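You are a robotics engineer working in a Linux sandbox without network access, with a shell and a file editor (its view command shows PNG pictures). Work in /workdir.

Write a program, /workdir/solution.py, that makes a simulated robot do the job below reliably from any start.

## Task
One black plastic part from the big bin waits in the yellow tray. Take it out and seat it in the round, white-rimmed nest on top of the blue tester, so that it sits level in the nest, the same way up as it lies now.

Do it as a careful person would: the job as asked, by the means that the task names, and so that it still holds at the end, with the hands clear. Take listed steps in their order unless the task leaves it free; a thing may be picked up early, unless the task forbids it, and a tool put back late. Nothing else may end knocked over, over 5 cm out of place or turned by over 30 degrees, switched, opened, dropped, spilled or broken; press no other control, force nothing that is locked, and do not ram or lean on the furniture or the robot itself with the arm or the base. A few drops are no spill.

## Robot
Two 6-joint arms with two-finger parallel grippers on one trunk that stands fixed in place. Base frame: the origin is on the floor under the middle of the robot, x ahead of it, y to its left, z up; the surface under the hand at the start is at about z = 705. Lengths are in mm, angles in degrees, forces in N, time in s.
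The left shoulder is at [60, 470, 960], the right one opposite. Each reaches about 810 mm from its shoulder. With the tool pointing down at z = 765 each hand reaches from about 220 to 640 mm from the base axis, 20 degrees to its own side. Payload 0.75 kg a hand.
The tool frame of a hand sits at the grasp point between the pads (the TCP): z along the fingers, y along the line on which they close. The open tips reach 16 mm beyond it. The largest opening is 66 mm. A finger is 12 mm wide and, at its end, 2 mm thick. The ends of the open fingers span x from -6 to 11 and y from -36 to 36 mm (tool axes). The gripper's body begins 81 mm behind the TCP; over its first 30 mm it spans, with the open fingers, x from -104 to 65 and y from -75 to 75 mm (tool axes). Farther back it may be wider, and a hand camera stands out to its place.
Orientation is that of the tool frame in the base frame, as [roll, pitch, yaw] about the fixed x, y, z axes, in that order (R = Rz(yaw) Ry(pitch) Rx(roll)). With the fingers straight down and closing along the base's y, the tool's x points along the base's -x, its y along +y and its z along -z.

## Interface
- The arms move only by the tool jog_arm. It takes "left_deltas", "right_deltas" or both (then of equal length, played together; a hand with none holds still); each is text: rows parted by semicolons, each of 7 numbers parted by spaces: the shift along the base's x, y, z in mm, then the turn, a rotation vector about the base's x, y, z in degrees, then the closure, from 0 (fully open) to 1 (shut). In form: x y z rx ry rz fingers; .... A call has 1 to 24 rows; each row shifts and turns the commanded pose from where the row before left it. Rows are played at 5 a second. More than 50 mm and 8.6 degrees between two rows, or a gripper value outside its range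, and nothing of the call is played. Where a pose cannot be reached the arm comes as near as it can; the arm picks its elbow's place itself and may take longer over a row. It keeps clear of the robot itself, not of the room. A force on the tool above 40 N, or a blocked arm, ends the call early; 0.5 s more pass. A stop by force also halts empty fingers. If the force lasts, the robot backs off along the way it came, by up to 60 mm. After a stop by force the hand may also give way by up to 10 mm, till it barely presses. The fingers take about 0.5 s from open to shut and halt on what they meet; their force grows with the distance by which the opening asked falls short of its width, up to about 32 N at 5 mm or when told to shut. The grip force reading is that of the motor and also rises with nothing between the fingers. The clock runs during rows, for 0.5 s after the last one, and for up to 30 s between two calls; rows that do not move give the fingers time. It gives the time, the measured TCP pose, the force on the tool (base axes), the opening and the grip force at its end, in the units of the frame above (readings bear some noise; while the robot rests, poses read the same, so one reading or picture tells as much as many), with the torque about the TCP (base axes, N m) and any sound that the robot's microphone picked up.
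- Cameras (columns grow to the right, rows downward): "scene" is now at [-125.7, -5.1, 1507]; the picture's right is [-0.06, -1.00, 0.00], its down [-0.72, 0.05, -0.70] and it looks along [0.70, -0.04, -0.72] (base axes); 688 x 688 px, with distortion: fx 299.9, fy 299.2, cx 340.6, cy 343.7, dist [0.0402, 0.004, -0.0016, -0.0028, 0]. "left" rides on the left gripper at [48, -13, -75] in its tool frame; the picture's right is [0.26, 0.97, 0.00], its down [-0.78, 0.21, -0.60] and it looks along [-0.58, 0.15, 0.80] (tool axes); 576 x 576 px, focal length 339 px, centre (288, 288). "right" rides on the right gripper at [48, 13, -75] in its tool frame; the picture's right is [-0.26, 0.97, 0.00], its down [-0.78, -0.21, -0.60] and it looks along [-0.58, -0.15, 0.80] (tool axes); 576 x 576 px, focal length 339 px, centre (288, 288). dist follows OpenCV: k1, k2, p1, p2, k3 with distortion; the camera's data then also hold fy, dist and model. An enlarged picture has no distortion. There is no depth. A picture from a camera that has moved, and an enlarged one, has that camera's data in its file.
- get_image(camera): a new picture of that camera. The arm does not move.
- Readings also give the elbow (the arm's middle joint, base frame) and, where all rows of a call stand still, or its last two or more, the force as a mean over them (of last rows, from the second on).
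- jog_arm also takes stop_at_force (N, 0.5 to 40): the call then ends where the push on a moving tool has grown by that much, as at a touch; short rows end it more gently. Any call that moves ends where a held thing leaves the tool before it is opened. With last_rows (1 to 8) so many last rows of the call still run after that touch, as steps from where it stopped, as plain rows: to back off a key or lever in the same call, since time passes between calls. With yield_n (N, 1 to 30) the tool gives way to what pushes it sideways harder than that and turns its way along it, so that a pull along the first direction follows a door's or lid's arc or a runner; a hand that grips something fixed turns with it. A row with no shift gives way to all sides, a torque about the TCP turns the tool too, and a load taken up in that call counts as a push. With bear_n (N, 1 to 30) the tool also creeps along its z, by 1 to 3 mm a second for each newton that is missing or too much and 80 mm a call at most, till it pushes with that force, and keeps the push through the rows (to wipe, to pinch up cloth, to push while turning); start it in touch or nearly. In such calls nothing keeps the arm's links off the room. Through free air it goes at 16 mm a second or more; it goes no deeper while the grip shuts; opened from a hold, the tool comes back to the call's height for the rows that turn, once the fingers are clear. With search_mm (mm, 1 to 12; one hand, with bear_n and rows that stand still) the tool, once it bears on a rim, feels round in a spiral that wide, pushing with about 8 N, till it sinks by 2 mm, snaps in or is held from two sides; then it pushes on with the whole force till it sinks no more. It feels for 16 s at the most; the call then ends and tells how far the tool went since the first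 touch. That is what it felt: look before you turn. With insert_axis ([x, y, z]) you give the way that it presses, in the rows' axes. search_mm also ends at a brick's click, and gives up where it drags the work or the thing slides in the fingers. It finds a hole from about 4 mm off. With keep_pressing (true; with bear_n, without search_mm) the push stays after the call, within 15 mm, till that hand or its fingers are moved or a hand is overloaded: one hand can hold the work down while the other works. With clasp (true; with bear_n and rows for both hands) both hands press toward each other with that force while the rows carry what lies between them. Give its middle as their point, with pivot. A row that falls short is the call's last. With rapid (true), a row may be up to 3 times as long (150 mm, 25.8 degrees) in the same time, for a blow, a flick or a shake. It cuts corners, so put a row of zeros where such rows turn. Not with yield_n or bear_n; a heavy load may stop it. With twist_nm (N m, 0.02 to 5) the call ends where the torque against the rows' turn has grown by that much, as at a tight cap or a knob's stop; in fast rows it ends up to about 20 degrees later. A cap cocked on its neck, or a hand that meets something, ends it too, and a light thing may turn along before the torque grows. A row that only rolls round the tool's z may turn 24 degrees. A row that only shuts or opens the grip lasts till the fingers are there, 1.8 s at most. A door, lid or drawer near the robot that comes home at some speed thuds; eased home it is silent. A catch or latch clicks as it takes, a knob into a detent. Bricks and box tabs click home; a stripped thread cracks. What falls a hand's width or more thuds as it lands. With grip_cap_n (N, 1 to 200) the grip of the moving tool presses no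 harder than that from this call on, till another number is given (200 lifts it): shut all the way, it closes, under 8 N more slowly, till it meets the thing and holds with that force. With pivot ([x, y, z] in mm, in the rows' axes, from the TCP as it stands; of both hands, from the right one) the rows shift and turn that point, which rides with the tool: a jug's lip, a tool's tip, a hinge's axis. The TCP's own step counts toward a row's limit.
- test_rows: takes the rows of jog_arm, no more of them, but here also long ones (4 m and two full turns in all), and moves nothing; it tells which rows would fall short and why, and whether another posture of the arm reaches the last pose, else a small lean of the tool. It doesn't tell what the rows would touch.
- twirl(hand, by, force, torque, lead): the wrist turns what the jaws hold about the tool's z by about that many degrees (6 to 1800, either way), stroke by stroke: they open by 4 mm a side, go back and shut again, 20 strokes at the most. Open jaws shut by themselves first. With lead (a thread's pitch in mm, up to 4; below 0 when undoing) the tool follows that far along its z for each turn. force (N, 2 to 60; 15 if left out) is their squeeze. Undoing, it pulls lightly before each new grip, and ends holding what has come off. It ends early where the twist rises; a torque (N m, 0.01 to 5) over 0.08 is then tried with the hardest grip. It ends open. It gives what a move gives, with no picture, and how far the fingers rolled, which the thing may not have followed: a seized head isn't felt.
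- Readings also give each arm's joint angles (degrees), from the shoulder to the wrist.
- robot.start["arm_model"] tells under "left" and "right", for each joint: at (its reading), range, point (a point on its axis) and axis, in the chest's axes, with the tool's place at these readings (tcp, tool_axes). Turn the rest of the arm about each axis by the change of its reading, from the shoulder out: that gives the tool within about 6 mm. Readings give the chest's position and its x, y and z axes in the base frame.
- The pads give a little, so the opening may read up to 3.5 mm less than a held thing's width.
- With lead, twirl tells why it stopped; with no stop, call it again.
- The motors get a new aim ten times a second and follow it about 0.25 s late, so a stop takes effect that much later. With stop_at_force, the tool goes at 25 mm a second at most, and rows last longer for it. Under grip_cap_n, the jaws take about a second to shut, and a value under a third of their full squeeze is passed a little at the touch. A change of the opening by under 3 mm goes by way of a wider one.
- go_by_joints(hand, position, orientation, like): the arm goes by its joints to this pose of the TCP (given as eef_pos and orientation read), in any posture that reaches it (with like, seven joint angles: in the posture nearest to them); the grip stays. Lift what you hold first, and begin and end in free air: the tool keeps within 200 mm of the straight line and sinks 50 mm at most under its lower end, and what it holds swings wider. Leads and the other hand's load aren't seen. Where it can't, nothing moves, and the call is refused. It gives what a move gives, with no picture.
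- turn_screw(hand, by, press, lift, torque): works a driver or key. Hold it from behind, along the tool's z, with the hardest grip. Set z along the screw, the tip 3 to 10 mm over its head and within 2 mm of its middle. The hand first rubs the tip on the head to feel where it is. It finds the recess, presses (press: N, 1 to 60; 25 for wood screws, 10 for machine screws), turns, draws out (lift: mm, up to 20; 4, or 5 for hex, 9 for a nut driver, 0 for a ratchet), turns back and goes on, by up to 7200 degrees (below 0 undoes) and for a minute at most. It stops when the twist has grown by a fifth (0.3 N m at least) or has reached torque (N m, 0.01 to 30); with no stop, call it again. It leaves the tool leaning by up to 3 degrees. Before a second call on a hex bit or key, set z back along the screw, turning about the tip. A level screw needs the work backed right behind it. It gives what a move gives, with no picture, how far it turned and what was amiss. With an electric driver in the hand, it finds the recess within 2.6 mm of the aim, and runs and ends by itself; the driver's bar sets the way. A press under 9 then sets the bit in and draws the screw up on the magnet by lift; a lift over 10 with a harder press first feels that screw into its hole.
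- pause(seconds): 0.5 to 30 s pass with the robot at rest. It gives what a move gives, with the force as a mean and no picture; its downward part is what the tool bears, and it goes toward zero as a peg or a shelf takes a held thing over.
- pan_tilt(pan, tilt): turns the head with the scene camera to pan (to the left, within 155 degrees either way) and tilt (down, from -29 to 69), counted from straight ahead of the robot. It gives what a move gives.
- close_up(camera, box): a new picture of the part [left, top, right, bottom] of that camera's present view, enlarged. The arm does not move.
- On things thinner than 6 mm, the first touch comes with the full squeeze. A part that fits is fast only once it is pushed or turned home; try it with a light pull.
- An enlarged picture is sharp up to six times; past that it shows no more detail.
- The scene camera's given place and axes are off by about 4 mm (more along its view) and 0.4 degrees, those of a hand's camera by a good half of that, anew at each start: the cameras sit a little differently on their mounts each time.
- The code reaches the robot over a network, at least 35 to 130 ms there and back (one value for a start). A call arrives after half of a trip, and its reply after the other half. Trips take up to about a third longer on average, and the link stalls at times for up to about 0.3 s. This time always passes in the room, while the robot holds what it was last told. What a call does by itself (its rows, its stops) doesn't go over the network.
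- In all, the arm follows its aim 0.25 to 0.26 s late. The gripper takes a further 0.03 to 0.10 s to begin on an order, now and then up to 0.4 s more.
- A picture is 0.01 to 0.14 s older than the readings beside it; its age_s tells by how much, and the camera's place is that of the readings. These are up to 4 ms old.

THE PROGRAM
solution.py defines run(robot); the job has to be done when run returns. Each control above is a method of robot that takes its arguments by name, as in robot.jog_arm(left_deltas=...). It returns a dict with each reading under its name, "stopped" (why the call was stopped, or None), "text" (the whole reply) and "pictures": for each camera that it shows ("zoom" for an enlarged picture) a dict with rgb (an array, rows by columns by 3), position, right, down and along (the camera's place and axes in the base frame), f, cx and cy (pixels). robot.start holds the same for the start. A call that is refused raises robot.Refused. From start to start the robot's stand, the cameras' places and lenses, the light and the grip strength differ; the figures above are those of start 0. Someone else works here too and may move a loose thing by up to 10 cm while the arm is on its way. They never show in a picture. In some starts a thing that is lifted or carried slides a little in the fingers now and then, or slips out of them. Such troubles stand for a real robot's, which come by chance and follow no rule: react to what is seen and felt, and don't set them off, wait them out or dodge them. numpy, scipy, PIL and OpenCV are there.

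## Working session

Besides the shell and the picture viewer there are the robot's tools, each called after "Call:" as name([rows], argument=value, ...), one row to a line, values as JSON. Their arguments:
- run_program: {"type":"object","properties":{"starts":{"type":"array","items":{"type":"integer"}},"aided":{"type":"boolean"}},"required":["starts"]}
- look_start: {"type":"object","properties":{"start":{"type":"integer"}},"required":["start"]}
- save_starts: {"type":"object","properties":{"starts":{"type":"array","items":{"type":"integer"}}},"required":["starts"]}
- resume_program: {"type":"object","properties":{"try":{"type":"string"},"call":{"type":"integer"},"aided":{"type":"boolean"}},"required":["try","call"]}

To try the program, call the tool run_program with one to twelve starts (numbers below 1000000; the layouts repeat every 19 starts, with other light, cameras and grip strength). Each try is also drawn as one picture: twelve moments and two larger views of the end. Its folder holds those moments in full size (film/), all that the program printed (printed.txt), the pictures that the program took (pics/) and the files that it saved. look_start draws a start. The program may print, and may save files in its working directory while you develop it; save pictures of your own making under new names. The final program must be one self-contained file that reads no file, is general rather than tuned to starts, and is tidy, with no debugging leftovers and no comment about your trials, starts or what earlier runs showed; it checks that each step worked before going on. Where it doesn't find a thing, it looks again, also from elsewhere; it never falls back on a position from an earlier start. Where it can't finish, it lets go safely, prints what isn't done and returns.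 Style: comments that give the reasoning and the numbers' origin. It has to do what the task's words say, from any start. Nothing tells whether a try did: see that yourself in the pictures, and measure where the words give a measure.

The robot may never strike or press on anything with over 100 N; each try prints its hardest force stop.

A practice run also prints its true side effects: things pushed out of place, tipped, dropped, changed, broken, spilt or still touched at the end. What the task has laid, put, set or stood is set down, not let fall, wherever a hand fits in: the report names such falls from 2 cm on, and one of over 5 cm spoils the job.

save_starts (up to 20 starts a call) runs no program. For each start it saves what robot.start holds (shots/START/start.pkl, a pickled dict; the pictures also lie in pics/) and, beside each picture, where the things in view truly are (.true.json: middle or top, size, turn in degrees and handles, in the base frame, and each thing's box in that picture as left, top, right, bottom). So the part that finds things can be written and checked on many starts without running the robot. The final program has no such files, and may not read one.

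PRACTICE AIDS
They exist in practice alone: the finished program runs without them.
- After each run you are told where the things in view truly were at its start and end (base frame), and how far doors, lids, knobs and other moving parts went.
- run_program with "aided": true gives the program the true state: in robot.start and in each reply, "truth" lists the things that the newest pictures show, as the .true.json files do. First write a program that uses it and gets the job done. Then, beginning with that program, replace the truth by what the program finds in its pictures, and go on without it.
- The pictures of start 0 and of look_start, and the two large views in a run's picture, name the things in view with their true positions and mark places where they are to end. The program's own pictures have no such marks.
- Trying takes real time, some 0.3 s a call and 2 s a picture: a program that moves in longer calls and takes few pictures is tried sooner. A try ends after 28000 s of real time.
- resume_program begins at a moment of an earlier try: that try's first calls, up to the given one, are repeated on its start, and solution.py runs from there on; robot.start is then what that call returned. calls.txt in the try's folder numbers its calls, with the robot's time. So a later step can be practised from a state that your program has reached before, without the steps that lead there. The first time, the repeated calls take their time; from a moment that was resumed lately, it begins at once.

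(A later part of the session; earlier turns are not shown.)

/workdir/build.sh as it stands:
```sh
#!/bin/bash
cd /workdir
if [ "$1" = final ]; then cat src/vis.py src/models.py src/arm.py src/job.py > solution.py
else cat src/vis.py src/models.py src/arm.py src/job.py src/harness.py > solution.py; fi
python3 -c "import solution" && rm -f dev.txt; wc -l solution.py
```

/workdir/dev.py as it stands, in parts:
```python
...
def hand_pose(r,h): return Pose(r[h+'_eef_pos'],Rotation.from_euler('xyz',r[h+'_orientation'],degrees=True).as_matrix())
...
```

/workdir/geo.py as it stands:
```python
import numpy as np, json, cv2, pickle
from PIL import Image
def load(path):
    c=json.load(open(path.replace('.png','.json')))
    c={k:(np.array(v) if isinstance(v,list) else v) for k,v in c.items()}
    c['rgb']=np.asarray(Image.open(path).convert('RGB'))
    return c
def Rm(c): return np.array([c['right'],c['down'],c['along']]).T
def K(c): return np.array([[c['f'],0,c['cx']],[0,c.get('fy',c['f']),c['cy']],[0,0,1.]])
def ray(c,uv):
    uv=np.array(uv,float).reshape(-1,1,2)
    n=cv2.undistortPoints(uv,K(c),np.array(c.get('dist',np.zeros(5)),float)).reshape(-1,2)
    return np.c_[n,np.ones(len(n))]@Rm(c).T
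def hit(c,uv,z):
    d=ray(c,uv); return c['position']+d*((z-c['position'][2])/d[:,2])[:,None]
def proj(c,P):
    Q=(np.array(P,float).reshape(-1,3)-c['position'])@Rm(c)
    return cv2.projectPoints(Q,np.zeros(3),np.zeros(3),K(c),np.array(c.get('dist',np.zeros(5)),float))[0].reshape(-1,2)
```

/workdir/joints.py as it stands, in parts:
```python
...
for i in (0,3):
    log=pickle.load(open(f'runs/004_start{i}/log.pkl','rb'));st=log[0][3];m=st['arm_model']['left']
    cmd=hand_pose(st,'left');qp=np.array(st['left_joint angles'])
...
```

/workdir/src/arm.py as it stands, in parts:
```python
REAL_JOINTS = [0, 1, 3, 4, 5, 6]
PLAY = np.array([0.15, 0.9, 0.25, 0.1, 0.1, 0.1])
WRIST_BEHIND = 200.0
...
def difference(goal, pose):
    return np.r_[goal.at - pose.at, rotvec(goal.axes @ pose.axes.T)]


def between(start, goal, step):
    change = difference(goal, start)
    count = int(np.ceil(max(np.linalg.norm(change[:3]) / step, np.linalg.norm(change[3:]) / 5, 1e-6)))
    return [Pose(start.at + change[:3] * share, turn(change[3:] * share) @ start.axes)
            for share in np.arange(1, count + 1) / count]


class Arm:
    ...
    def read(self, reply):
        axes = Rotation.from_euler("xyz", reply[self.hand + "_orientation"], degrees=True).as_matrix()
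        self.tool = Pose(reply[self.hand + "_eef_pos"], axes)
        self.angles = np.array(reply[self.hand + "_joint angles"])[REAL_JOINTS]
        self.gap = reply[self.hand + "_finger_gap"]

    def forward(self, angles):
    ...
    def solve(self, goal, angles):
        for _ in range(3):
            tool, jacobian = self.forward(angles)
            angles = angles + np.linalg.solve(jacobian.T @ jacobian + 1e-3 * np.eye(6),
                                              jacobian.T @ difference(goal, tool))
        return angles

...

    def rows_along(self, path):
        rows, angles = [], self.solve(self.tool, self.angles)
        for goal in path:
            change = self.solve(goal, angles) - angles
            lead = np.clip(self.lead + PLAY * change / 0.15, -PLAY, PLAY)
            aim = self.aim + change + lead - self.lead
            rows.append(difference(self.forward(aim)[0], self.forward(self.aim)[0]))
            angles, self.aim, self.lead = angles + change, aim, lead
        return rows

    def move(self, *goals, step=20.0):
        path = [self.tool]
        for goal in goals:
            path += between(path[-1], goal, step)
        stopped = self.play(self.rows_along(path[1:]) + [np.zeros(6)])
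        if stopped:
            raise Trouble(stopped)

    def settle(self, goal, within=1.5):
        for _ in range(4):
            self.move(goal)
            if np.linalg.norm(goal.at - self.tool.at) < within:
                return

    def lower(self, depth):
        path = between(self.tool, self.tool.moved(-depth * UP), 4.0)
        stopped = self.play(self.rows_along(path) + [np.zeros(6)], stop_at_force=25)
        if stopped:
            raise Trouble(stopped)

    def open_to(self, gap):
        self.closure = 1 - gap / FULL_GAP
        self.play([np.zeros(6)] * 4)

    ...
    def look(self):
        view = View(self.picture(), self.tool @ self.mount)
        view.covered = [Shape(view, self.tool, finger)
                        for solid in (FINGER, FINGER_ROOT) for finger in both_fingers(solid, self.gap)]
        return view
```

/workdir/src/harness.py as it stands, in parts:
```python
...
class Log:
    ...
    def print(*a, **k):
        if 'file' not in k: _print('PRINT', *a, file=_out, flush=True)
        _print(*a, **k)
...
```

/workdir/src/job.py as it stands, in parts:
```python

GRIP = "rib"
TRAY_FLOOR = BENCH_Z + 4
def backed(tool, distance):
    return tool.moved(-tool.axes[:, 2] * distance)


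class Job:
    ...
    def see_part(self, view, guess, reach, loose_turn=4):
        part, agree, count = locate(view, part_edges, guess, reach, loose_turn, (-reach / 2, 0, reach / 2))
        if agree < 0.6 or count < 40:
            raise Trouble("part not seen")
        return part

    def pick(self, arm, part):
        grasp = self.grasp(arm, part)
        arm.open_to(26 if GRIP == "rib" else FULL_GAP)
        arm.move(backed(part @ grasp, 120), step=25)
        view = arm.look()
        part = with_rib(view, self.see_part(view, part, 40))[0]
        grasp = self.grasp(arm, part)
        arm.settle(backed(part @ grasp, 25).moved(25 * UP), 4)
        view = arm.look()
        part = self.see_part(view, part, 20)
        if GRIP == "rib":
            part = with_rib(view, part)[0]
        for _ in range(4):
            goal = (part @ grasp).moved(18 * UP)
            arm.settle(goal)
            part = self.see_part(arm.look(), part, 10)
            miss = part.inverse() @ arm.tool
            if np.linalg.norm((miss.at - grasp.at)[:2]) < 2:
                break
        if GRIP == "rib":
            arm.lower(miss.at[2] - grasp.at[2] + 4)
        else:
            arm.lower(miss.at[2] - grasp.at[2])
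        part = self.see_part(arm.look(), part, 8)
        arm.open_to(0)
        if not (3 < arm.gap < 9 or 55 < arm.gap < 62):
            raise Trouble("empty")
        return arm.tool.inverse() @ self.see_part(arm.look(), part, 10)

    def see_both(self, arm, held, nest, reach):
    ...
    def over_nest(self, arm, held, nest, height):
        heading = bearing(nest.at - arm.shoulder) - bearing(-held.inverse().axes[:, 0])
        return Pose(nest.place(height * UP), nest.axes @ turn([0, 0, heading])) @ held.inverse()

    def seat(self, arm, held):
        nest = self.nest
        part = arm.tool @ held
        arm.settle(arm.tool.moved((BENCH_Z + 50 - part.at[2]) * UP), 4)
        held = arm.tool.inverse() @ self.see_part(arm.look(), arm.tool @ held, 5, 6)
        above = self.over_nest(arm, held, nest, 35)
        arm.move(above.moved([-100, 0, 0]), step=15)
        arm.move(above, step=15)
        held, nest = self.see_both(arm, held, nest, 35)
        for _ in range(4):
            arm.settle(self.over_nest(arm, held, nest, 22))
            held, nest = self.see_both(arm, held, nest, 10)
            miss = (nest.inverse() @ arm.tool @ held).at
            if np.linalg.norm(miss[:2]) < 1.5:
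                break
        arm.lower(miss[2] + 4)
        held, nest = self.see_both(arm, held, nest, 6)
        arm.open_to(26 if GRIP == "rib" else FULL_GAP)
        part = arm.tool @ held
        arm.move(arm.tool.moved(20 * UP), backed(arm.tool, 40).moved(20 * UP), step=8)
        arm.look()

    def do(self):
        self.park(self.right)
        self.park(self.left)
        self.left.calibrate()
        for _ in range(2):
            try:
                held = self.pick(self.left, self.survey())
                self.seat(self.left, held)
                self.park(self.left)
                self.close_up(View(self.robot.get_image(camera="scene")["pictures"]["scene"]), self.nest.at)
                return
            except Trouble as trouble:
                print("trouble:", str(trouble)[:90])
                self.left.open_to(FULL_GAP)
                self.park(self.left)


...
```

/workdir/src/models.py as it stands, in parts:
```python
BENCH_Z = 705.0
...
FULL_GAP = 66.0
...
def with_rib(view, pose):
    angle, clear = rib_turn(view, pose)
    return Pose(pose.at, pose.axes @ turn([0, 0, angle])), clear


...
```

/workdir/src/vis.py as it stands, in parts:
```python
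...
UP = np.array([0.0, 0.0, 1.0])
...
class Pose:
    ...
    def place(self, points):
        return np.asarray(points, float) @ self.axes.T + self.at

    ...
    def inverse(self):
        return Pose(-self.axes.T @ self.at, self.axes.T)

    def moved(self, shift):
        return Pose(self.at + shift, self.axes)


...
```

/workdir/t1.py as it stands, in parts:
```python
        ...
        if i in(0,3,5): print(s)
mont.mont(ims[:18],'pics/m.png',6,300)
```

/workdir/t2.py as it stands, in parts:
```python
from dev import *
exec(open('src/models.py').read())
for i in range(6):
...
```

```bash
cd /workdir; sed -n '7,42p' runs/008_start2/dev.txt | cut -c1-150; echo; sed -n '7,26p' runs/008_start7/dev.txt | cut -c1-150; echo; grep -B8 -m1 PRINT runs/008_start3/dev.txt | cut -c1-150
```

```text
open_to 6 26 -> 26.0
move 7 left [336.  -52.3 855. ] err [ -6.9   3.6 -18.7   1.6   1.6  -0.5] gap 26.0 J [ 58.8  45.6  60.   11.3  61.7 -35.7]
  fit 8 part_edges [343.4 -81.5 698. ] up [-0.1 -2.  57.3] moved [  0.9  10.8 -12.4] agree 1.00 76
move 9 left [344.2 -76.  794.9] err [ 0.7  1.2 -1.3  0.2 -0.1  0.2] gap 26.0 J [ 59.9  56.2  51.3   9.3  59.2 -35.2]
  fit 10 part_edges [345.  -82.  699.7] up [-0.  -2.1 57.3] moved [ 1.6 -0.5  1.7] agree 0.99 73
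move 11 left [343.8 -84.7 766.8] err [-1.1 -0.1 -0.1 -0.   0.3  0.1] gap 26.0 J [ 60.2  61.1  47.2   9.8  58.6 -35.6]
  fit 12 part_edges [345.3 -82.9 700.2] up [-0.1 -1.8 57.3] moved [ 0.3 -0.9  0.5] agree 1.00 68
      TRUTH 13 part [341.0, -93.0, 729.0] -90.0 0
lower 13 21.4 went [  1.5  -3.  -14.5  -0.7  -0.4  -0.2]
  fit 14 part_edges [346.6 -86.1 700.4] up [ 0.2 -2.1 57.3] moved [ 1.3 -3.2  0.3] agree 0.98 58
      TRUTH 15 part [341.0, -94.0, 729.0] -90.0 0
open_to 15 0 -> 5.6
  fit 16 part_edges [346.1 -87.2 700.1] up [-0.1 -2.4 57.2] moved [-0.5 -1.1 -0.3] agree 0.98 54
      TRUTH 17 part [338.0, -90.0, 768.0] -91.0 1
move 17 left [341.7 -85.6 791.2] err [ -3.    3.3 -16.    1.3   0.7  -0.4] gap 5.6 J [ 60.4  59.4  45.7   9.5  62.5 -35.1]
      TRUTH 18 part [343.0, -95.0, 786.0] -90.0 1
move 18 left [346.3 -89.6 809.4] err [ 1.6 -0.7  2.2 -0.3 -0.3  0.3] gap 5.6 J [ 60.3  57.7  45.7   9.2  62.1 -34.5]
  fit 19 part_edges [348.3 -88.5 757.1] up [-1.2 -0.9 57.3] moved [ 0.3 -0.3 -0.2] agree 1.00 53
      TRUTH 20 part [381.0, 102.0, 813.0] -40.0 3
move 20 left [385.3 108.4 844.4] err [ 1.6 -0.8  9.  -1.  -0.9 -0.6] gap 4.8 J [ 48.7  24.3 101.5  -2.9  35.    9.8]
      TRUTH 21 part [485.0, 23.0, 737.0] 52.0 176
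      STOP 21 stopped in row 8 (left hand): the held thing left the tool; the commanded pose is now the measured one
move 21 left [480.  110.5 832.3] err [-3.7  1.3 -3.1  0.2 -0.1  0.2] gap 0.0 J [40.4 36.8 81.4  0.6 44.  -0.3]
PRINT trouble: stopped in row 8 (left hand): the held thing left the tool; the commanded pose is now the 
      TRUTH 22 part [488.0, 26.0, 735.0] 52.0 180
open_to 22 66.0 -> 66.0
move 23 left [292.  357.2 992.2] err [ 1.8 -2.9 12.  -0.8 -1.2  0.1] gap 66.0 J [ 25.8 -18.4 122.2   0.2  74.8   0.9]
  fit 25 part_edges [493.   19.4 709.4] up [-0.  -0.  57.3] moved [ 7.  -6.6  0.4] agree 0.36 77
  fit 26 part_edges [ 391.7 -354.1  708.3] up [ 0.  -0.  57.3] moved [-20.3 -14.1  -0.7] agree 0.15 78
  fit 27 part_edges [233.2 -51.2 709. ] up [ 0.   0.  57.3] moved [-6.8 -9.2 -0. ] agree 0.22 77
  fit 28 part_edges [ 233.6 -110.4  708.8] up [-0.  -0.  57.3] moved [-6.4  5.6 -0.2] agree 0.21 77
PRINT trouble: no part
open_to 29 66.0 -> 66.0
move 30 left [289.1 360.8 978. ] err [-1.1  0.7 -2.2  0.3  0.6 -0.3] gap 66.0 J [ 25.5 -17.  123.8   0.   73.9   0.2]

open_to 6 26 -> 26.0
move 7 left [384.7 -30.  843.7] err [ -7.2   3.9 -19.9   1.3   1.6  -0.1] gap 26.0 J [ 51.6  44.2  66.9  20.7  52.  -48.5]
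  fit 8 part_edges [389.7 -98.3 719.6] up [ 2.4  2.6 57.2] moved [ -2.  -10.4  13.1] agree 0.96 73
move 9 left [389.5 -80.3 814.7] err [-2.3  2.2 -0.9  0.2  0.3 -0.1] gap 26.0 J [ 53.9  54.5  54.   21.9  50.4 -42.1]
  fit 10 part_edges [388.4 -97.  717.4] up [ 2.6  3.9 57.1] moved [-1.3  1.3 -2.2] agree 0.97 77
move 11 left [391.  -94.9 784.9] err [ 0.5 -2.9  0.6 -0.2 -0.4 -0. ] gap 26.0 J [ 54.5  59.8  50.1  23.6  47.6 -43.9]
move 12 left [390.6 -94.  783.8] err [ 0.1 -2.  -0.5 -0.3  0.2 -0.1] gap 26.0 J [ 54.3  59.9  50.1  24.2  47.9 -44.1]
move 13 left [389.3 -88.7 776.8] err [-1.2  3.3 -7.5  0.8  0.5 -0.1] gap 26.0 J [ 54.2  59.8  51.3  23.8  47.7 -44.1]
move 14 left [391.6 -91.5 783.4] err [ 1.1  0.5 -0.9  0.1 -0.1  0. ] gap 26.0 J [ 54.2  59.5  50.7  23.7  47.7 -44.1]
  fit 15 part_edges [390.2 -94.5 717.2] up [ 2.4  4.  57.1] moved [ 1.8  2.5 -0.2] agree 0.95 74
move 16 left [391.2 -90.1 785.4] err [-0.9 -0.7  1.3 -0.1  0.1 -0.1] gap 26.0 J [ 54.1  58.8  51.8  24.2  47.2 -44.8]
move 17 left [392.9 -89.4 784.8] err [ 0.8 -0.   0.7 -0.2 -0.   0. ] gap 26.0 J [ 54.   58.8  52.   24.3  46.9 -45. ]
  fit 18 part_edges [390.5 -94.6 717.5] up [ 2.6  3.9 57.1] moved [ 0.4 -0.2  0.3] agree 0.96 73
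      STOP 19 stopped in row 4 (left hand): the force on the tool changed by as much as was asked; the commanded pose now li
lower 19 22.3 went [-0.5  1.1 -8.6  0.4  0.1  0.2]
PRINT trouble: stopped in row 4 (left hand): the force on the tool changed by as much as was asked; the c
open_to 20 66.0 -> 66.0
move 22 left [ 295.3  354.  1005.5] err [ 5.2 -6.1 25.5  0.1 -2.1 -0.8] gap 66.0 J [ 27.  -18.4 119.7  -1.   77.    1.4]
  fit 24 part_edges [391.7 -87.9 706.5] up [ 0.1 -0.1 57.3] moved [11.7 -3.9 -2.5] agree 1.00 77
open_to 25 26 -> 26.0

move 29 left [535.3 104.3 822.5] err [-0.4 -1.8 -0.   0.1 -0.3 -0.2] gap 5.1 J [37.7 42.5 75.  -0.9 36.6  0.8]
      TRUTH 30 part [533.0, 103.0, 787.0] -39.0 3
move 30 left [534.9 106.2 822.2] err [-0.8  0.1 -0.3  0.   0.4 -0.2] gap 5.1 J [37.4 42.5 75.   0.1 37.2 -0.1]
  fit 31 part_edges [533.9 106.8 769.1] up [ 1.  -0.8 57.3] moved [-0.1  0.1  0. ] agree 0.87 55
  fit 31 nest_edges [534.8 107.3 747.8] up [ 0.2 -0.4 57.3] moved [-0.2  0.6  0.3] agree 0.56 78
      TRUTH 32 part [535.0, 103.0, 769.0] -39.0 3
lower 32 25.3 went [  2.2   0.7 -18.6  -0.5  -0.9   0.5]
  fit 33 part_edges [533.9 107.5 750.7] up [ 3.5  1.8 57.2] moved [-3.   0.4  0.2] agree 0.46 57
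PRINT trouble: part not seen
```

View /workdir/runs/008_start2/film.png

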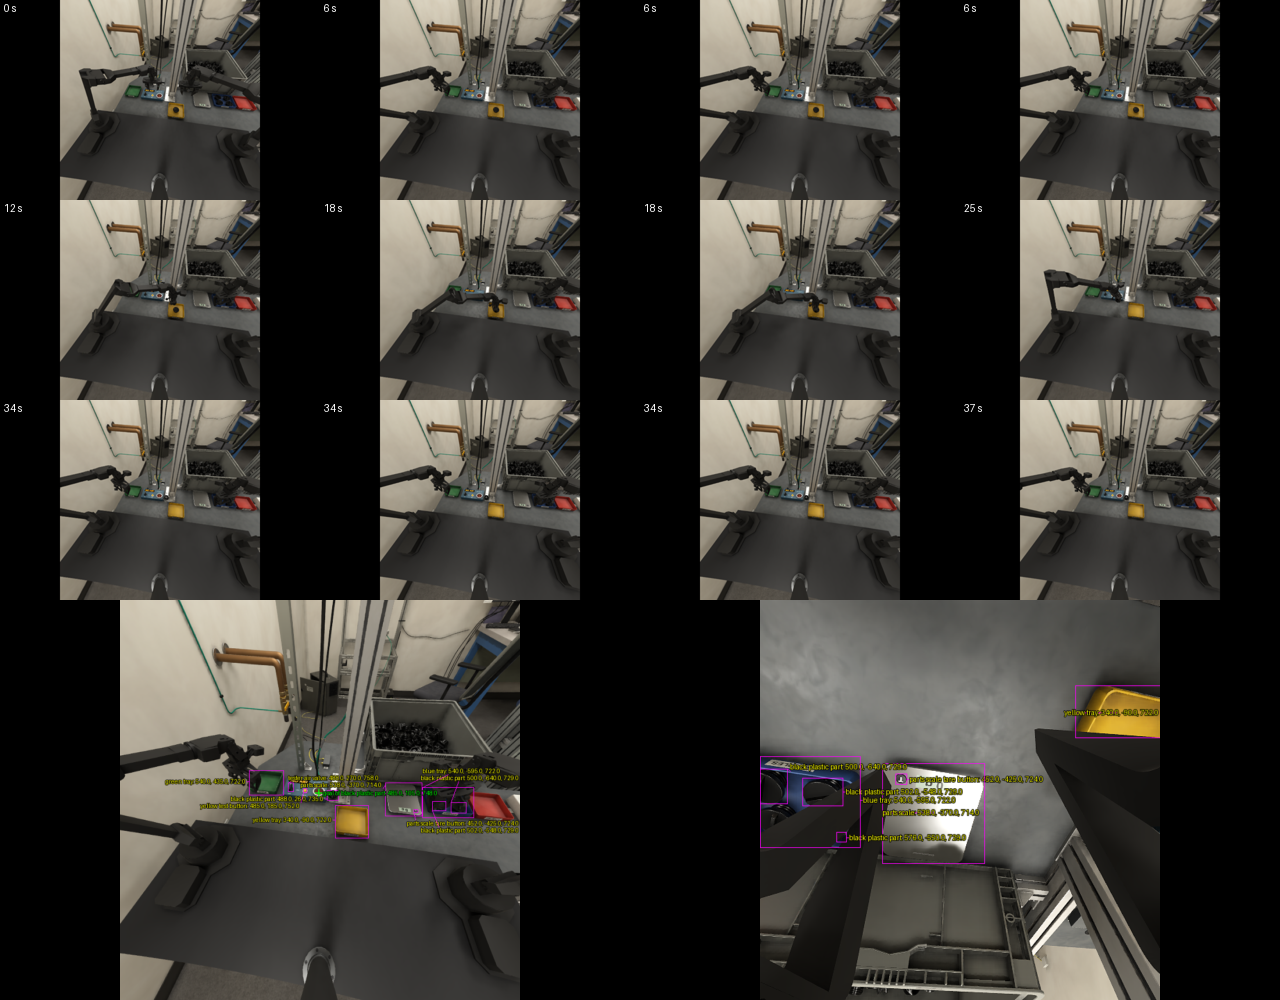

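```bash
cd /workdir; cat > t3.py <<'EOF'
import pickle,numpy as np,glob,sys
import matplotlib; matplotlib.use('Agg'); import matplotlib.pyplot as plt
np.set_printoptions(precision=2,suppress=True,linewidth=200)
import importlib.util
src=open('src/vis.py').read()+open('src/models.py').read()+open('src/arm.py').read();exec(src)
fig,ax=plt.subplots(2,3,figsize=(13,7))
for k,d in enumerate(sorted(glob.glob(sys.argv[1]))):
    log=pickle.load(open(d+'/log.pkl','rb'))
    class R: start=log[0][3]
    stops=[n for n,name,kw,r in log if r.get('stopped')]+[999]
    A=Arm(R,'left');X=[];Y=[];S=[]
    for n,h,a,b,aim,lead,rows,gap in pickle.load(open(d+'/plays.pkl','rb')):
        if h!='left' or n>stops[0]: continue
        t,_=A.forward(b);r=np.linalg.norm((t.place([0,0,-150])-A.shoulder)[:2])
        X.append(r);Y.append(aim-b);S.append(lead/PLAY)
    X,Y,S=map(np.array,(X,Y,S))
    for j in range(6): ax.flat[j].scatter(X+k*2,Y[:,j],c=S[:,j],cmap='coolwarm',vmin=-1,vmax=1,s=14,edgecolors='k',linewidths=.3);ax.flat[j].grid(True)
plt.tight_layout();plt.savefig('pics/m.png',dpi=80)
EOF
python3 t3.py 'runs/008_*'
```

```text
Traceback (most recent call last):
  File "/workdir/t3.py", line 2, in <module>
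    import matplotlib; matplotlib.use('Agg'); import matplotlib.pyplot as plt
    ^^^^^^^^^^^^^^^^^
ModuleNotFoundError: No module named 'matplotlib'
```

View /workdir/pics/m.png

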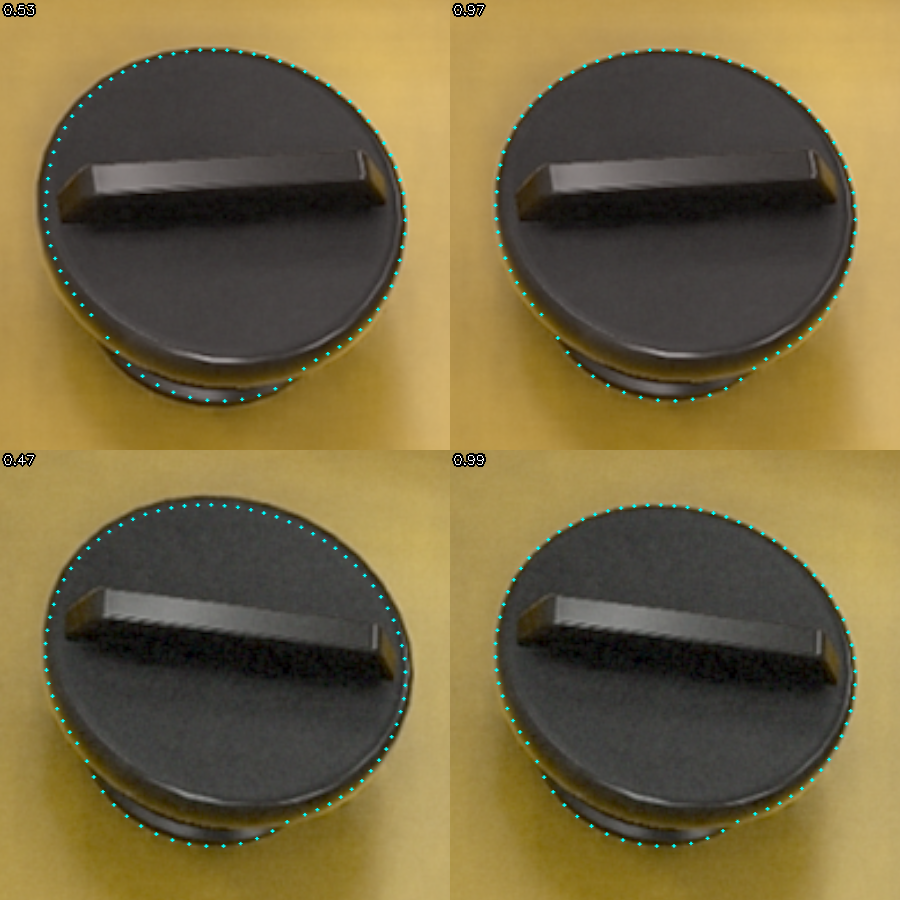

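```bash
cd /workdir; cat > t3.py <<'EOF'
import pickle,numpy as np,glob,sys
np.set_printoptions(precision=2,suppress=True,linewidth=200)
src=open('src/vis.py').read()+open('src/models.py').read()+open('src/arm.py').read();exec(src)
for k,d in enumerate(sorted(glob.glob(sys.argv[1]))):
    log=pickle.load(open(d+'/log.pkl','rb'))
    class R: start=log[0][3]
    stops=[n for n,name,kw,r in log if r.get('stopped')]+[999]
    A=Arm(R,'left');X=[];Y=[];S=[]
    for n,h,a,b,aim,lead,rows,gap in pickle.load(open(d+'/plays.pkl','rb')):
        if h!='left' or n>stops[0]: continue
        t,_=A.forward(b);r=np.linalg.norm((t.place([0,0,-150])-A.shoulder)[:2])
        X.append(r);Y.append(aim-b);S.append(lead/PLAY)
        if k in map(int,sys.argv[2:]): print(n,rows,'r %.0f'%r,'moved',(b-a).round(1),'aim-q',aim-b,'lead',(lead/PLAY).round(1))
    X,Y,S=map(np.array,(X,Y,S));s=d[-6:]
    for j in range(6):
        M=np.c_[np.ones(len(X)),(X-450)/300,S[:,j]];c=np.linalg.lstsq(M,Y[:,j],rcond=None)[0]
        s+=' | %5.2f %5.2f %5.2f (%.2f)'%(*c,np.std(M@c-Y[:,j])) if j<3 or j==4 else ''
    print(s)
EOF
python3 t3.py 'runs/008_*' 0 6
```

```text
2 13 r 255 moved [-28.4 -40.3  50.1   1.1 -11.  -53.3] aim-q [ 0.71 -0.39  1.24 -0.99 -1.15  0.76] lead [-1.  -1.   1.   0.4 -0.7 -1. ]
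6 4 r 255 moved [ 0.  -0.1  0.   0.   0.1  0. ] aim-q [ 0.71 -0.29  1.24 -0.99 -1.25  0.76] lead [-1.  -1.   1.   0.4 -0.7 -1. ]
7 20 r 545 moved [ 33.6  61.4 -53.9  19.4 -26.8 -42.6] aim-q [ 0.68  0.37 -0.57 -1.66 -1.22  1.28] lead [ 1.  1. -1.  1.  1. -1.]
9 5 r 585 moved [  1.6  12.6 -14.5   0.7  -2.4   6. ] aim-q [ 0.64  0.59 -1.24 -2.19 -0.83  2.1 ] lead [ 1.   1.  -1.   0.1 -1.   1. ]
11 3 r 599 moved [ 0.3  6.8 -8.3 -0.2  2.1  0.2] aim-q [ 0.59  0.53 -1.08 -1.54 -0.59  1.24] lead [ 1.  1. -1.  1.  1. -1.]
13 7 r 600 moved [ 0.1  2.2 -1.   0.9 -1.3 -1. ] aim-q [ 0.49  0.69 -0.62 -1.82 -1.18  1.34] lead [ 1.  1. -1.  1. -1. -1.]
15 4 r 600 moved [-0.1  0.1 -0.1  0.3 -0.2 -0.4] aim-q [ 0.59  0.59 -0.52 -2.12 -0.98  1.74] lead [ 1.  1. -1.  1. -1. -1.]
17 4 r 600 moved [ 0.  -3.6  0.3 -1.9  4.2  2.6] aim-q [ 0.59 -2.52 -0.25 -1.91 -0.74  1.59] lead [ 1.  -1.  -0.1 -1.   1.   1. ]
18 2 r 600 moved [ 0.  -1.1 -0.1  0.5  0.5 -0.5] aim-q [ 0.58 -2.78  0.17 -1.77 -1.19  1.41] lead [ 1.  -1.   0.7  1.   1.  -1. ]
20 16 r 439 moved [ -7.5 -35.6  58.9 -30.7 -29.8  52.7] aim-q [ 0.41 -1.41  0.18 -3.43 -0.34  3.8 ] lead [-1. -1.  1. -1. -1.  1.]
21 8 r 502 moved [ -9.5  11.  -17.8   9.8   8.3 -16.6] aim-q [ 0.58  0.85 -1.26 -2.46  0.48  2.76] lead [-1.  1. -1.  1.  1. -1.]
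23 3 r 520 moved [-0.7  4.9 -5.8  6.6  3.2 -5.7] aim-q [ 0.39  0.85 -1.31 -2.19 -0.02  2.18] lead [-1.  1. -1.  1.  1. -1.]
24 2 r 521 moved [-0.1  0.  -0.1  0.3 -0.5 -0.4] aim-q [ 0.37  0.91 -1.3  -2.19 -0.12  1.9 ] lead [-1.  1. -1.  1. -1. -1.]
26 8 r 521 moved [ 0.   2.3  0.3  0.6 -3.2 -0.7] aim-q [ 0.37  1.39 -0.74 -2.15 -0.03  1.86] lead [-1.  1.  1.  1. -1. -1.]
28 4 r 521 moved [ 0.   0.1  0.   0.3  0.  -0.7] aim-q [ 0.37  1.29 -0.74 -2.45 -0.03  2.56] lead [-1.  1.  1.  1. -1. -1.]
29 9 r 505 moved [-0.4 -7.8  4.  -0.7  4.4  0.9] aim-q [ 0.47 -1.55 -0.23 -2.59  0.08  2.37] lead [-1.  -1.   1.  -1.   1.   0.6]
31 18 r 255 moved [-16.8 -53.8  37.4  -8.5  41.5   8. ] aim-q [ 0.76 -0.58  1.61 -1.05 -1.15  1.25] lead [-1. -1.  1. -1.  1. -1.]
start0 |  0.63 -0.36  0.14 (0.05) | -0.07 -1.82  1.49 (0.23) | -0.11 -1.33  0.34 (0.47) | -0.65  0.30  0.03 (0.54)
start1 |  0.28  0.12  0.12 (0.10) | -0.15 -1.79  1.34 (0.26) | -0.58 -1.38  0.34 (0.25) | -0.05  0.28  0.04 (0.27)
start2 |  0.44 -0.35  0.20 (0.07) | -0.01 -2.03  1.43 (0.22) |  0.10 -1.13  0.06 (0.22) | -0.74 -0.28 -0.07 (0.18)
start3 |  0.43 -0.04  0.14 (0.17) | -0.33 -1.50  1.30 (0.34) | -0.27 -0.72  0.34 (0.49) | -0.34  0.10  0.28 (0.61)
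start4 |  0.76 -0.89  0.19 (0.10) |  0.07 -1.90  1.62 (0.25) | -0.35 -1.37  0.06 (0.60) | -0.71  0.15 -0.04 (0.73)
start5 |  0.40 -0.70  0.29 (0.11) |  0.05 -1.16  1.12 (0.19) | -0.73 -1.39  0.33 (0.30) | -0.13  0.15  0.27 (0.28)
2 13 r 253 moved [-27.3 -37.3  47.    1.  -10.8 -52.4] aim-q [ 0.42 -0.13  0.62 -0.97 -0.85  0.67] lead [-1.  -1.   1.   0.1 -1.  -1. ]
6 4 r 253 moved [ 0.  -0.1  0.   0.   0.   0. ] aim-q [ 0.42 -0.03  0.62 -0.97 -0.85  0.67] lead [-1.  -1.   1.   0.1 -1.  -1. ]
7 19 r 557 moved [ 33.6  63.8 -63.8  10.1 -12.5 -35.5] aim-q [ 0.73  0.34 -0.72 -1.46 -0.53  1.17] lead [ 1.  1. -1.  1.  1. -1.]
9 5 r 583 moved [ 2.5 10.2 -8.9 -3.  -3.8  4.4] aim-q [ 0.74 -0.1   0.13 -1.88 -1.48  1.52] lead [ 1.  1. -1. -1. -1.  1.]
11 3 r 587 moved [ 0.6  3.7 -1.5 -0.5 -2.8  0.9] aim-q [ 0.65 -0.14  0.45 -1.58 -1.94  1.22] lead [ 1.  1. -1. -1. -1.  1.]
13 7 r 586 moved [ 0.1  1.4  0.9  0.6 -3.5 -0.8] aim-q [ 0.55  0.76 -0.59 -1.83 -0.59  1.45] lead [ 1.   1.  -1.   0.4 -1.  -1. ]
15 4 r 586 moved [ 0.   0.1  0.  -0.3  0.   0.1] aim-q [ 0.55  0.66 -0.59 -1.53 -0.59  1.35] lead [ 1.   1.  -1.   0.4 -1.  -1. ]
17 4 r 586 moved [ 0.  -3.2 -0.9 -0.4  5.6  0.8] aim-q [ 0.55 -2.49 -0.16 -1.75 -1.    1.58] lead [ 1. -1. -1. -1.  1.  1.]
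18 2 r 587 moved [ 0.  -1.4 -0.1 -0.2 -0.1  0.4] aim-q [ 0.55 -2.47  0.89 -1.61 -1.68  1.16] lead [ 1.  -1.   1.  -1.  -1.   0.9]
20 16 r 444 moved [-13.5 -30.6  51.1 -10.8 -22.7  39.8] aim-q [ 0.34 -1.24 -0.07 -2.33 -0.1   2.77] lead [-1. -1.  1. -1. -1.  1.]
21 8 r 516 moved [ -8.3  12.7 -21.8   2.8  11.   -8.7] aim-q [ 0.16  1.03 -1.57 -1.33  0.49  1.25] lead [-1.  1. -1.  1.  1. -1.]
23 2 r 517 moved [ 1.5  1.4  0.7 -1.3 -3.7  0.6] aim-q [ 0.36  0.73 -0.35 -1.38 -0.26  1.33] lead [ 1.  1.  1. -1. -1.  1.]
24 2 r 515 moved [ 0.   0.   0.6  0.4 -0.3  0. ] aim-q [ 0.09 -0.92 -0.27 -1.55 -0.45  1.37] lead [ 0.1 -0.6  1.  -0.1 -1.   1. ]
25 2 r 515 moved [-0.3 -0.1  0.1  0.  -0.3 -0.4] aim-q [ 0.12 -1.44 -0.34 -1.9  -0.27  1.7 ] lead [-0.8 -1.   1.  -1.  -1.   0.7]
26 2 r 515 moved [0. 0. 0. 0. 0. 0.] aim-q [ 0.48 -1.69 -0.3  -2.04 -0.15  1.99] lead [ 0.4 -1.   1.  -1.  -0.5  1. ]
28 2 r 516 moved [ 0.4  0.  -0.7 -0.8  1.4  0.6] aim-q [ 0.56 -0.39 -0.98 -1.76 -0.05  1.81] lead [ 1.   0.2 -1.  -1.   1.   1. ]
30 8 r 516 moved [ 0.1  2.   0.9 -0.2 -3.7  0.3] aim-q [ 0.46  1.03 -0.75 -1.72  0.09  1.73] lead [ 1.  1.  1. -1. -1.  1.]
32 4 r 516 moved [0.  0.  0.  0.1 0.1 0. ] aim-q [ 0.46  1.03 -0.75 -1.82 -0.01  1.73] lead [ 1.  1.  1. -1. -1.  1.]
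33 10 r 505 moved [ 0.1 -7.1  1.6  0.1  5.7 -0.2] aim-q [ 0.5  -1.55 -0.15 -1.57  0.16  1.6 ] lead [ 1.  -1.   1.   0.4  1.  -0.3]
35 17 r 254 moved [-16.4 -53.   41.1   1.9  29.7  -1. ] aim-q [ 0.33 -0.64  1.06 -1.07 -0.79  0.92] lead [-1.  -1.   1.   0.7  1.  -1. ]
start6 |  0.42 -0.19  0.19 (0.12) | -0.08 -1.84  1.29 (0.28) | -0.11 -0.72  0.12 (0.55) | -0.45 -0.10  0.20 (0.59)
start7 |  0.59 -0.30  0.18 (0.07) | -0.16 -1.65  1.36 (0.24) | -0.21 -1.06  0.60 (0.38) | -0.79  0.62  0.09 (0.14)
```

```bash
cd /workdir; cat > t4.py <<'EOF'
from dev import *
exec(open('src/models.py').read())
for d in sorted(glob.glob(sys.argv[1])):
    log=pickle.load(open(d+'/log.pkl','rb'));fits=pickle.load(open(d+'/fits.pkl','rb'))
    R={};last=None;T={};tr=None
    for n,name,kw,r in log:
        if 'left_eef_pos' in r: last=r
        for t in r.get('truth',[]):
            if t['name']=='black plastic part' and t['centre'][1]>-450: tr=t
        R[n]=last;T[n]=tr
    print(d);P=None
    for n,name,ca,cx,at,ax,ag,cnt in fits:
        if ca[2]>1300 or name=='edges': continue
        tool=hand_pose(R[n],'left');p=Pose(at,ax);gap=R[n]['left_finger_gap']
        if name=='part_edges':
            P=p;rel=p.inverse()@tool
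            tips=rel.place([[8.1,s*gap/2,16] for s in(-1,1)])
            if tips[:,2].min()<45: print(' ',n,'t',R[n]['time_s'],'gap',gap,'tipz',tips[:,2].round(1),'flange centre in tool',(tool.inverse()@p).place([0,0,31]).round(1),'axis',(57.3*(tool.inverse()@p).axes[:2,2]).round(1),'ag %.2f'%ag,T[n]['centre'],T[n]['tilt'])
        else: print('       in nest',(p.inverse()@P).at.round(1),'ag %.2f'%ag)
EOF
python3 t4.py 'runs/008_*'
```

```text
runs/008_start0
  14 t 17.6 gap 25.9 tipz [32.  31.9] flange centre in tool [ 7.5  2.4 17.4] axis [-27.9  -0.2] ag 0.97 [340.0, -141.0, 729.0] 0
  16 t 19.3 gap 5.4 tipz [32.1 32.1] flange centre in tool [ 7.3 -0.1 17.7] axis [-27.4   0. ] ag 0.97 [338.0, -143.0, 729.0] 0
  19 t 21.9 gap 5.4 tipz [32.3 32.2] flange centre in tool [ 7.3 -0.1 17.9] axis [-27.2  -0.2] ag 0.98 [336.0, -141.0, 775.0] 0
  22 t 28.0 gap 5.2 tipz [32.4 32.4] flange centre in tool [ 7.3 -0.1 18. ] axis [-27.2  -0.4] ag 0.95 [478.0, 69.0, 807.0] 3
       in nest [-6.3 13.4 39.7] ag 0.76
  25 t 30.5 gap 5.2 tipz [32.4 32.3] flange centre in tool [ 7.3 -0.1 18. ] axis [-27.2  -0.3] ag 0.97 [485.0, 56.0, 789.0] 2
       in nest [ 0.   0.8 21.7] ag 0.71
  27 t 32.9 gap 5.2 tipz [32.1 32.1] flange centre in tool [ 7.1 -0.1 17.8] axis [-29.   -0.2] ag 0.83 [487.0, 54.0, 769.0] 1
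       in nest [ 1.3 -0.2  1.6] ag 0.83
runs/008_start1
  14 t 16.8 gap 25.9 tipz [31.8 32. ] flange centre in tool [ 7.9 -0.8 17. ] axis [-17.5   0.6] ag 0.95 [290.0, -41.0, 729.0] 0
  16 t 18.4 gap 5.4 tipz [32.1 32.1] flange centre in tool [ 8.  -0.  17.2] axis [-18.4   0.4] ag 0.95 [290.0, -42.0, 729.0] 0
  19 t 20.9 gap 5.4 tipz [32.3 32.3] flange centre in tool [ 8.4 -0.1 17.2] axis [-17.3  -0.2] ag 1.00 [291.0, -42.0, 777.0] 0
  22 t 26.7 gap 5.4 tipz [32.2 32.2] flange centre in tool [ 8.1 -0.  17.2] axis [-18.3   0. ] ag 0.91 [431.0, 158.0, 800.0] 2
       in nest [-4.6  3.  32.8] ag 0.70
  25 t 28.8 gap 5.4 tipz [32.2 32.2] flange centre in tool [ 8.1 -0.1 17.2] axis [-18.3  -0. ] ag 0.92 [436.0, 155.0, 788.0] 1
       in nest [ 0.5 -0.2 21.5] ag 0.66
  27 t 31.2 gap 5.4 tipz [32.1 32.1] flange centre in tool [ 8.1  0.  17.2] axis [-18.9  -0.1] ag 0.95 [436.0, 154.0, 768.0] 0
       in nest [ 1.4 -1.2  1.2] ag 0.84
runs/008_start2
  14 t 17.5 gap 26.0 tipz [34.  34.2] flange centre in tool [ 6.5  1.4 19.9] axis [-18.3   0.4] ag 0.98 [341.0, -93.0, 729.0] 0
  16 t 19.2 gap 5.6 tipz [34.4 34.4] flange centre in tool [ 6.5  1.2 20.2] axis [-18.6   0.2] ag 0.98 [341.0, -94.0, 729.0] 0
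  19 t 21.6 gap 5.6 tipz [34.7 34.6] flange centre in tool [ 6.8  1.1 20.3] axis [-17.6  -0.6] ag 1.00 [343.0, -95.0, 786.0] 1
runs/008_start3
  20 t 23.1 gap 26.0 tipz [34.6 34.6] flange centre in tool [ 9.  -0.6 19.6] axis [-25.5   0. ] ag 0.99 [390.0, -90.0, 729.0] 0
  22 t 24.8 gap 5.1 tipz [34.9 34.9] flange centre in tool [ 9.7 -0.  19.6] axis [-26.1   0.4] ag 0.99 [392.0, -92.0, 729.0] 0
  25 t 27.1 gap 5.1 tipz [35.1 35.1] flange centre in tool [10.  -0.1 19.6] axis [-24.9  -0. ] ag 0.98 [393.0, -92.0, 770.0] 1
  28 t 33.0 gap 5.1 tipz [35.1 35.1] flange centre in tool [10.  -0.1 19.7] axis [-25.4  -0. ] ag 0.91 [529.0, 112.0, 802.0] 3
       in nest [-5.1  9.1 36.6] ag 0.62
  31 t 35.2 gap 5.1 tipz [35.1 35.1] flange centre in tool [ 9.9 -0.1 19.7] axis [-25.7  -0.1] ag 0.87 [533.0, 103.0, 787.0] 3
       in nest [-0.9 -0.3 21.3] ag 0.56
  33 t 37.8 gap 5.1 tipz [34.9 35.2] flange centre in tool [11.5  0.4 18.8] axis [-26.9   3.6] ag 0.46 [535.0, 103.0, 769.0] 3
runs/008_start4
  14 t 18.1 gap 25.8 tipz [31.9 32. ] flange centre in tool [ 8.  -0.4 17.2] axis [-27.9   0.2] ag 0.98 [340.0, -140.0, 729.0] 0
  16 t 19.8 gap 5.4 tipz [32.1 32.1] flange centre in tool [ 8.  -0.1 17.2] axis [-27.4   0. ] ag 0.96 [340.0, -142.0, 729.0] 0
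  19 t 22.3 gap 5.4 tipz [32.3 32.2] flange centre in tool [ 8.1 -0.1 17.4] axis [-27.1  -0.3] ag 0.98 [341.0, -142.0, 777.0] 0
  22 t 28.2 gap 5.4 tipz [32.4 32.3] flange centre in tool [ 8.1 -0.1 17.5] axis [-27.1  -0.3] ag 0.96 [471.0, 55.0, 808.0] 4
       in nest [-14.4  -0.3  41.3] ag 0.78
  24 t 29.6 gap 5.4 tipz [32.5 32.5] flange centre in tool [ 8.1 -0.1 17.7] axis [-27.   -0.4] ag 0.93 [485.0, 56.0, 788.0] 2
       in nest [ 0.5  0.9 21.3] ag 0.74
  26 t 32.0 gap 5.4 tipz [32.5 32.4] flange centre in tool [ 8.6 -0.5 17.4] axis [-26.2  -1.4] ag 0.76 [488.0, 55.0, 768.0] 1
       in nest [ 2.9 -0.8  1.5] ag 0.88
runs/008_start5
  14 t 17.2 gap 26.0 tipz [31.3 31.4] flange centre in tool [ 5.7  0.1 17.1] axis [-17.8   0.3] ag 0.97 [291.0, -42.0, 729.0] 0
  16 t 18.9 gap 5.5 tipz [31.5 31.5] flange centre in tool [ 5.7 -0.1 17.3] axis [-18.3   0. ] ag 0.96 [290.0, -43.0, 729.0] 0
  19 t 21.4 gap 5.5 tipz [31.7 31.6] flange centre in tool [ 5.9 -0.2 17.4] axis [-17.7  -0.8] ag 1.00 [290.0, -40.0, 774.0] 1
  22 t 27.4 gap 5.5 tipz [31.6 31.5] flange centre in tool [ 5.9 -0.2 17.4] axis [-18.1  -0.9] ag 0.89 [424.0, 159.0, 801.0] 2
       in nest [-11.4   4.7  33.9] ag 0.76
  25 t 29.6 gap 5.5 tipz [31.5 31.5] flange centre in tool [ 5.7 -0.1 17.4] axis [-18.3  -0.2] ag 0.96 [436.0, 155.0, 789.0] 2
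       in nest [ 0.5 -0.4 22.3] ag 0.72
runs/008_start6
  14 t 18.2 gap 26.1 tipz [31.8 32. ] flange centre in tool [ 9.  -0.4 16.6] axis [-17.8   0.5] ag 0.97 [340.0, -90.0, 729.0] 0
  16 t 20.1 gap 5.5 tipz [31.5 31.5] flange centre in tool [ 8.7 -0.1 16.3] axis [-18.4   0.6] ag 0.96 [341.0, -90.0, 729.0] 0
  19 t 22.7 gap 5.5 tipz [31.7 31.7] flange centre in tool [ 9.  -0.2 16.5] axis [-17.4  -0.1] ag 1.00 [341.0, -90.0, 779.0] 0
  22 t 28.9 gap 5.5 tipz [31.7 31.7] flange centre in tool [ 8.7 -0.1 16.6] axis [-18.2   0. ] ag 0.93 [489.0, 116.0, 802.0] 2
       in nest [ 3.4 11.1 36.2] ag 0.76
  27 t 33.1 gap 5.5 tipz [31.7 31.7] flange centre in tool [ 8.7 -0.1 16.5] axis [-17.4   0.1] ag 0.89 [486.0, 107.0, 787.0] 1
       in nest [ 1.7  1.5 20.2] ag 0.72
  29 t 34.4 gap 5.5 tipz [31.7 31.8] flange centre in tool [ 8.7 -0.1 16.6] axis [-17.1   0. ] ag 0.89 [484.0, 106.0, 790.0] 1
       in nest [-0.6  0.5 22.7] ag 0.73
  31 t 37.1 gap 5.5 tipz [31.8 31.8] flange centre in tool [ 9.1 -0.1 16.5] axis [-15.8  -0. ] ag 0.61 [485.0, 104.0, 768.0] 0
       in nest [ 0.9 -1.2  1.3] ag 0.91
runs/008_start7
```

```bash
cd /workdir; python3 - <<'EOF'
s=open('src/arm.py').read()
s=s.replace("PLAY = np.array([0.15, 0.9, 0.25, 0.1, 0.1, 0.1])","PLAY = np.array([0.15, 1.15, 0.25, 0.1, 0.1, 0.1])\nSAG = np.array([0, -1.7, -1.1, 0, 0, 0]) / 300")
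a=s.index("    def rows_along");b=s.index("    def move(")
s=s[:a]+'''    def stretch(self, tool):
        return np.linalg.norm((tool.place([0, 0, -150]) - self.shoulder)[:2])

    def rows_along(self, path):
        rows, pose, angles = [], self.tool, self.solve(self.tool, self.angles)
        for goal in path:
            change = self.solve(goal, angles) - angles
            lead = np.clip(self.lead + PLAY * change / 0.15, -PLAY, PLAY)
            aim = self.aim + change + lead - self.lead + SAG * (self.stretch(goal) - self.stretch(pose))
            rows.append(difference(self.forward(aim)[0], self.forward(self.aim)[0]))
            pose, angles, self.aim, self.lead = goal, angles + change, aim, lead
        return rows

'''+s[b:]
a=s.index("    def lower");b=s.index("    def open_to(")
s=s[:a]+'''    def lower(self, depth):
        self.move(self.tool.moved(-depth * UP), step=5)

'''+s[b:]
open('src/arm.py','w').write(s)
s=open('src/job.py').read()
a=s.index("        arm.settle(backed(part @ grasp, 25)");b=s.index("        part = self.see_part(arm.look(), part, 8)")
s=s[:a]+'''        arm.move(backed(part @ grasp, 25).moved(25 * UP))
        view = arm.look()
        part = self.see_part(view, part, 20)
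        if GRIP == "rib":
            part = with_rib(view, part)[0]
        for height in (28, 15):
            arm.move((part @ grasp).moved(height * UP), step=10)
            part = self.see_part(arm.look(), part, 10)
        arm.move((part @ grasp).moved(-(2 if GRIP == "rib" else 0) * UP), step=5)
'''+s[b:]
a=s.index("        arm.settle(arm.tool.moved((BENCH_Z");b=s.index("        arm.open_to(26 if GRIP == \"rib\" else FULL_GAP)\n        part = arm.tool @ held")
s=s[:a]+'''        arm.move(arm.tool.moved(50 * UP), step=12)
        held = arm.tool.inverse() @ self.see_part(arm.look(), arm.tool @ held, 5, 6)
        above = self.over_nest(arm, held, nest, 40)
        for goal in between(arm.tool, above.moved([-100, 0, -10]), 100)[::-4][::-1]:
            arm.move(goal, step=15)
            held = arm.tool.inverse() @ self.see_part(arm.look(), arm.tool @ held, 5, 6)
        arm.move(above, step=15)
        held, nest = self.see_both(arm, held, nest, 35)
        for height in (28, 18):
            arm.move(self.over_nest(arm, held, nest, height), step=10)
            held, nest = self.see_both(arm, held, nest, 10)
        arm.move(self.over_nest(arm, held, nest, -2), step=5)
        arm.look()
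'''+s[b:]
s=s.replace("for _ in range(2):\n            try","for _ in range(1):\n            try").replace('print("trouble:", str(trouble)[:90])','print("trouble:", str(trouble)[:60])')
s=s.replace('GRIP = "rib"','GRIP = "flange"')
open('src/job.py','w').write(s)
EOF
./build.sh
```

```text
709 solution.py
```

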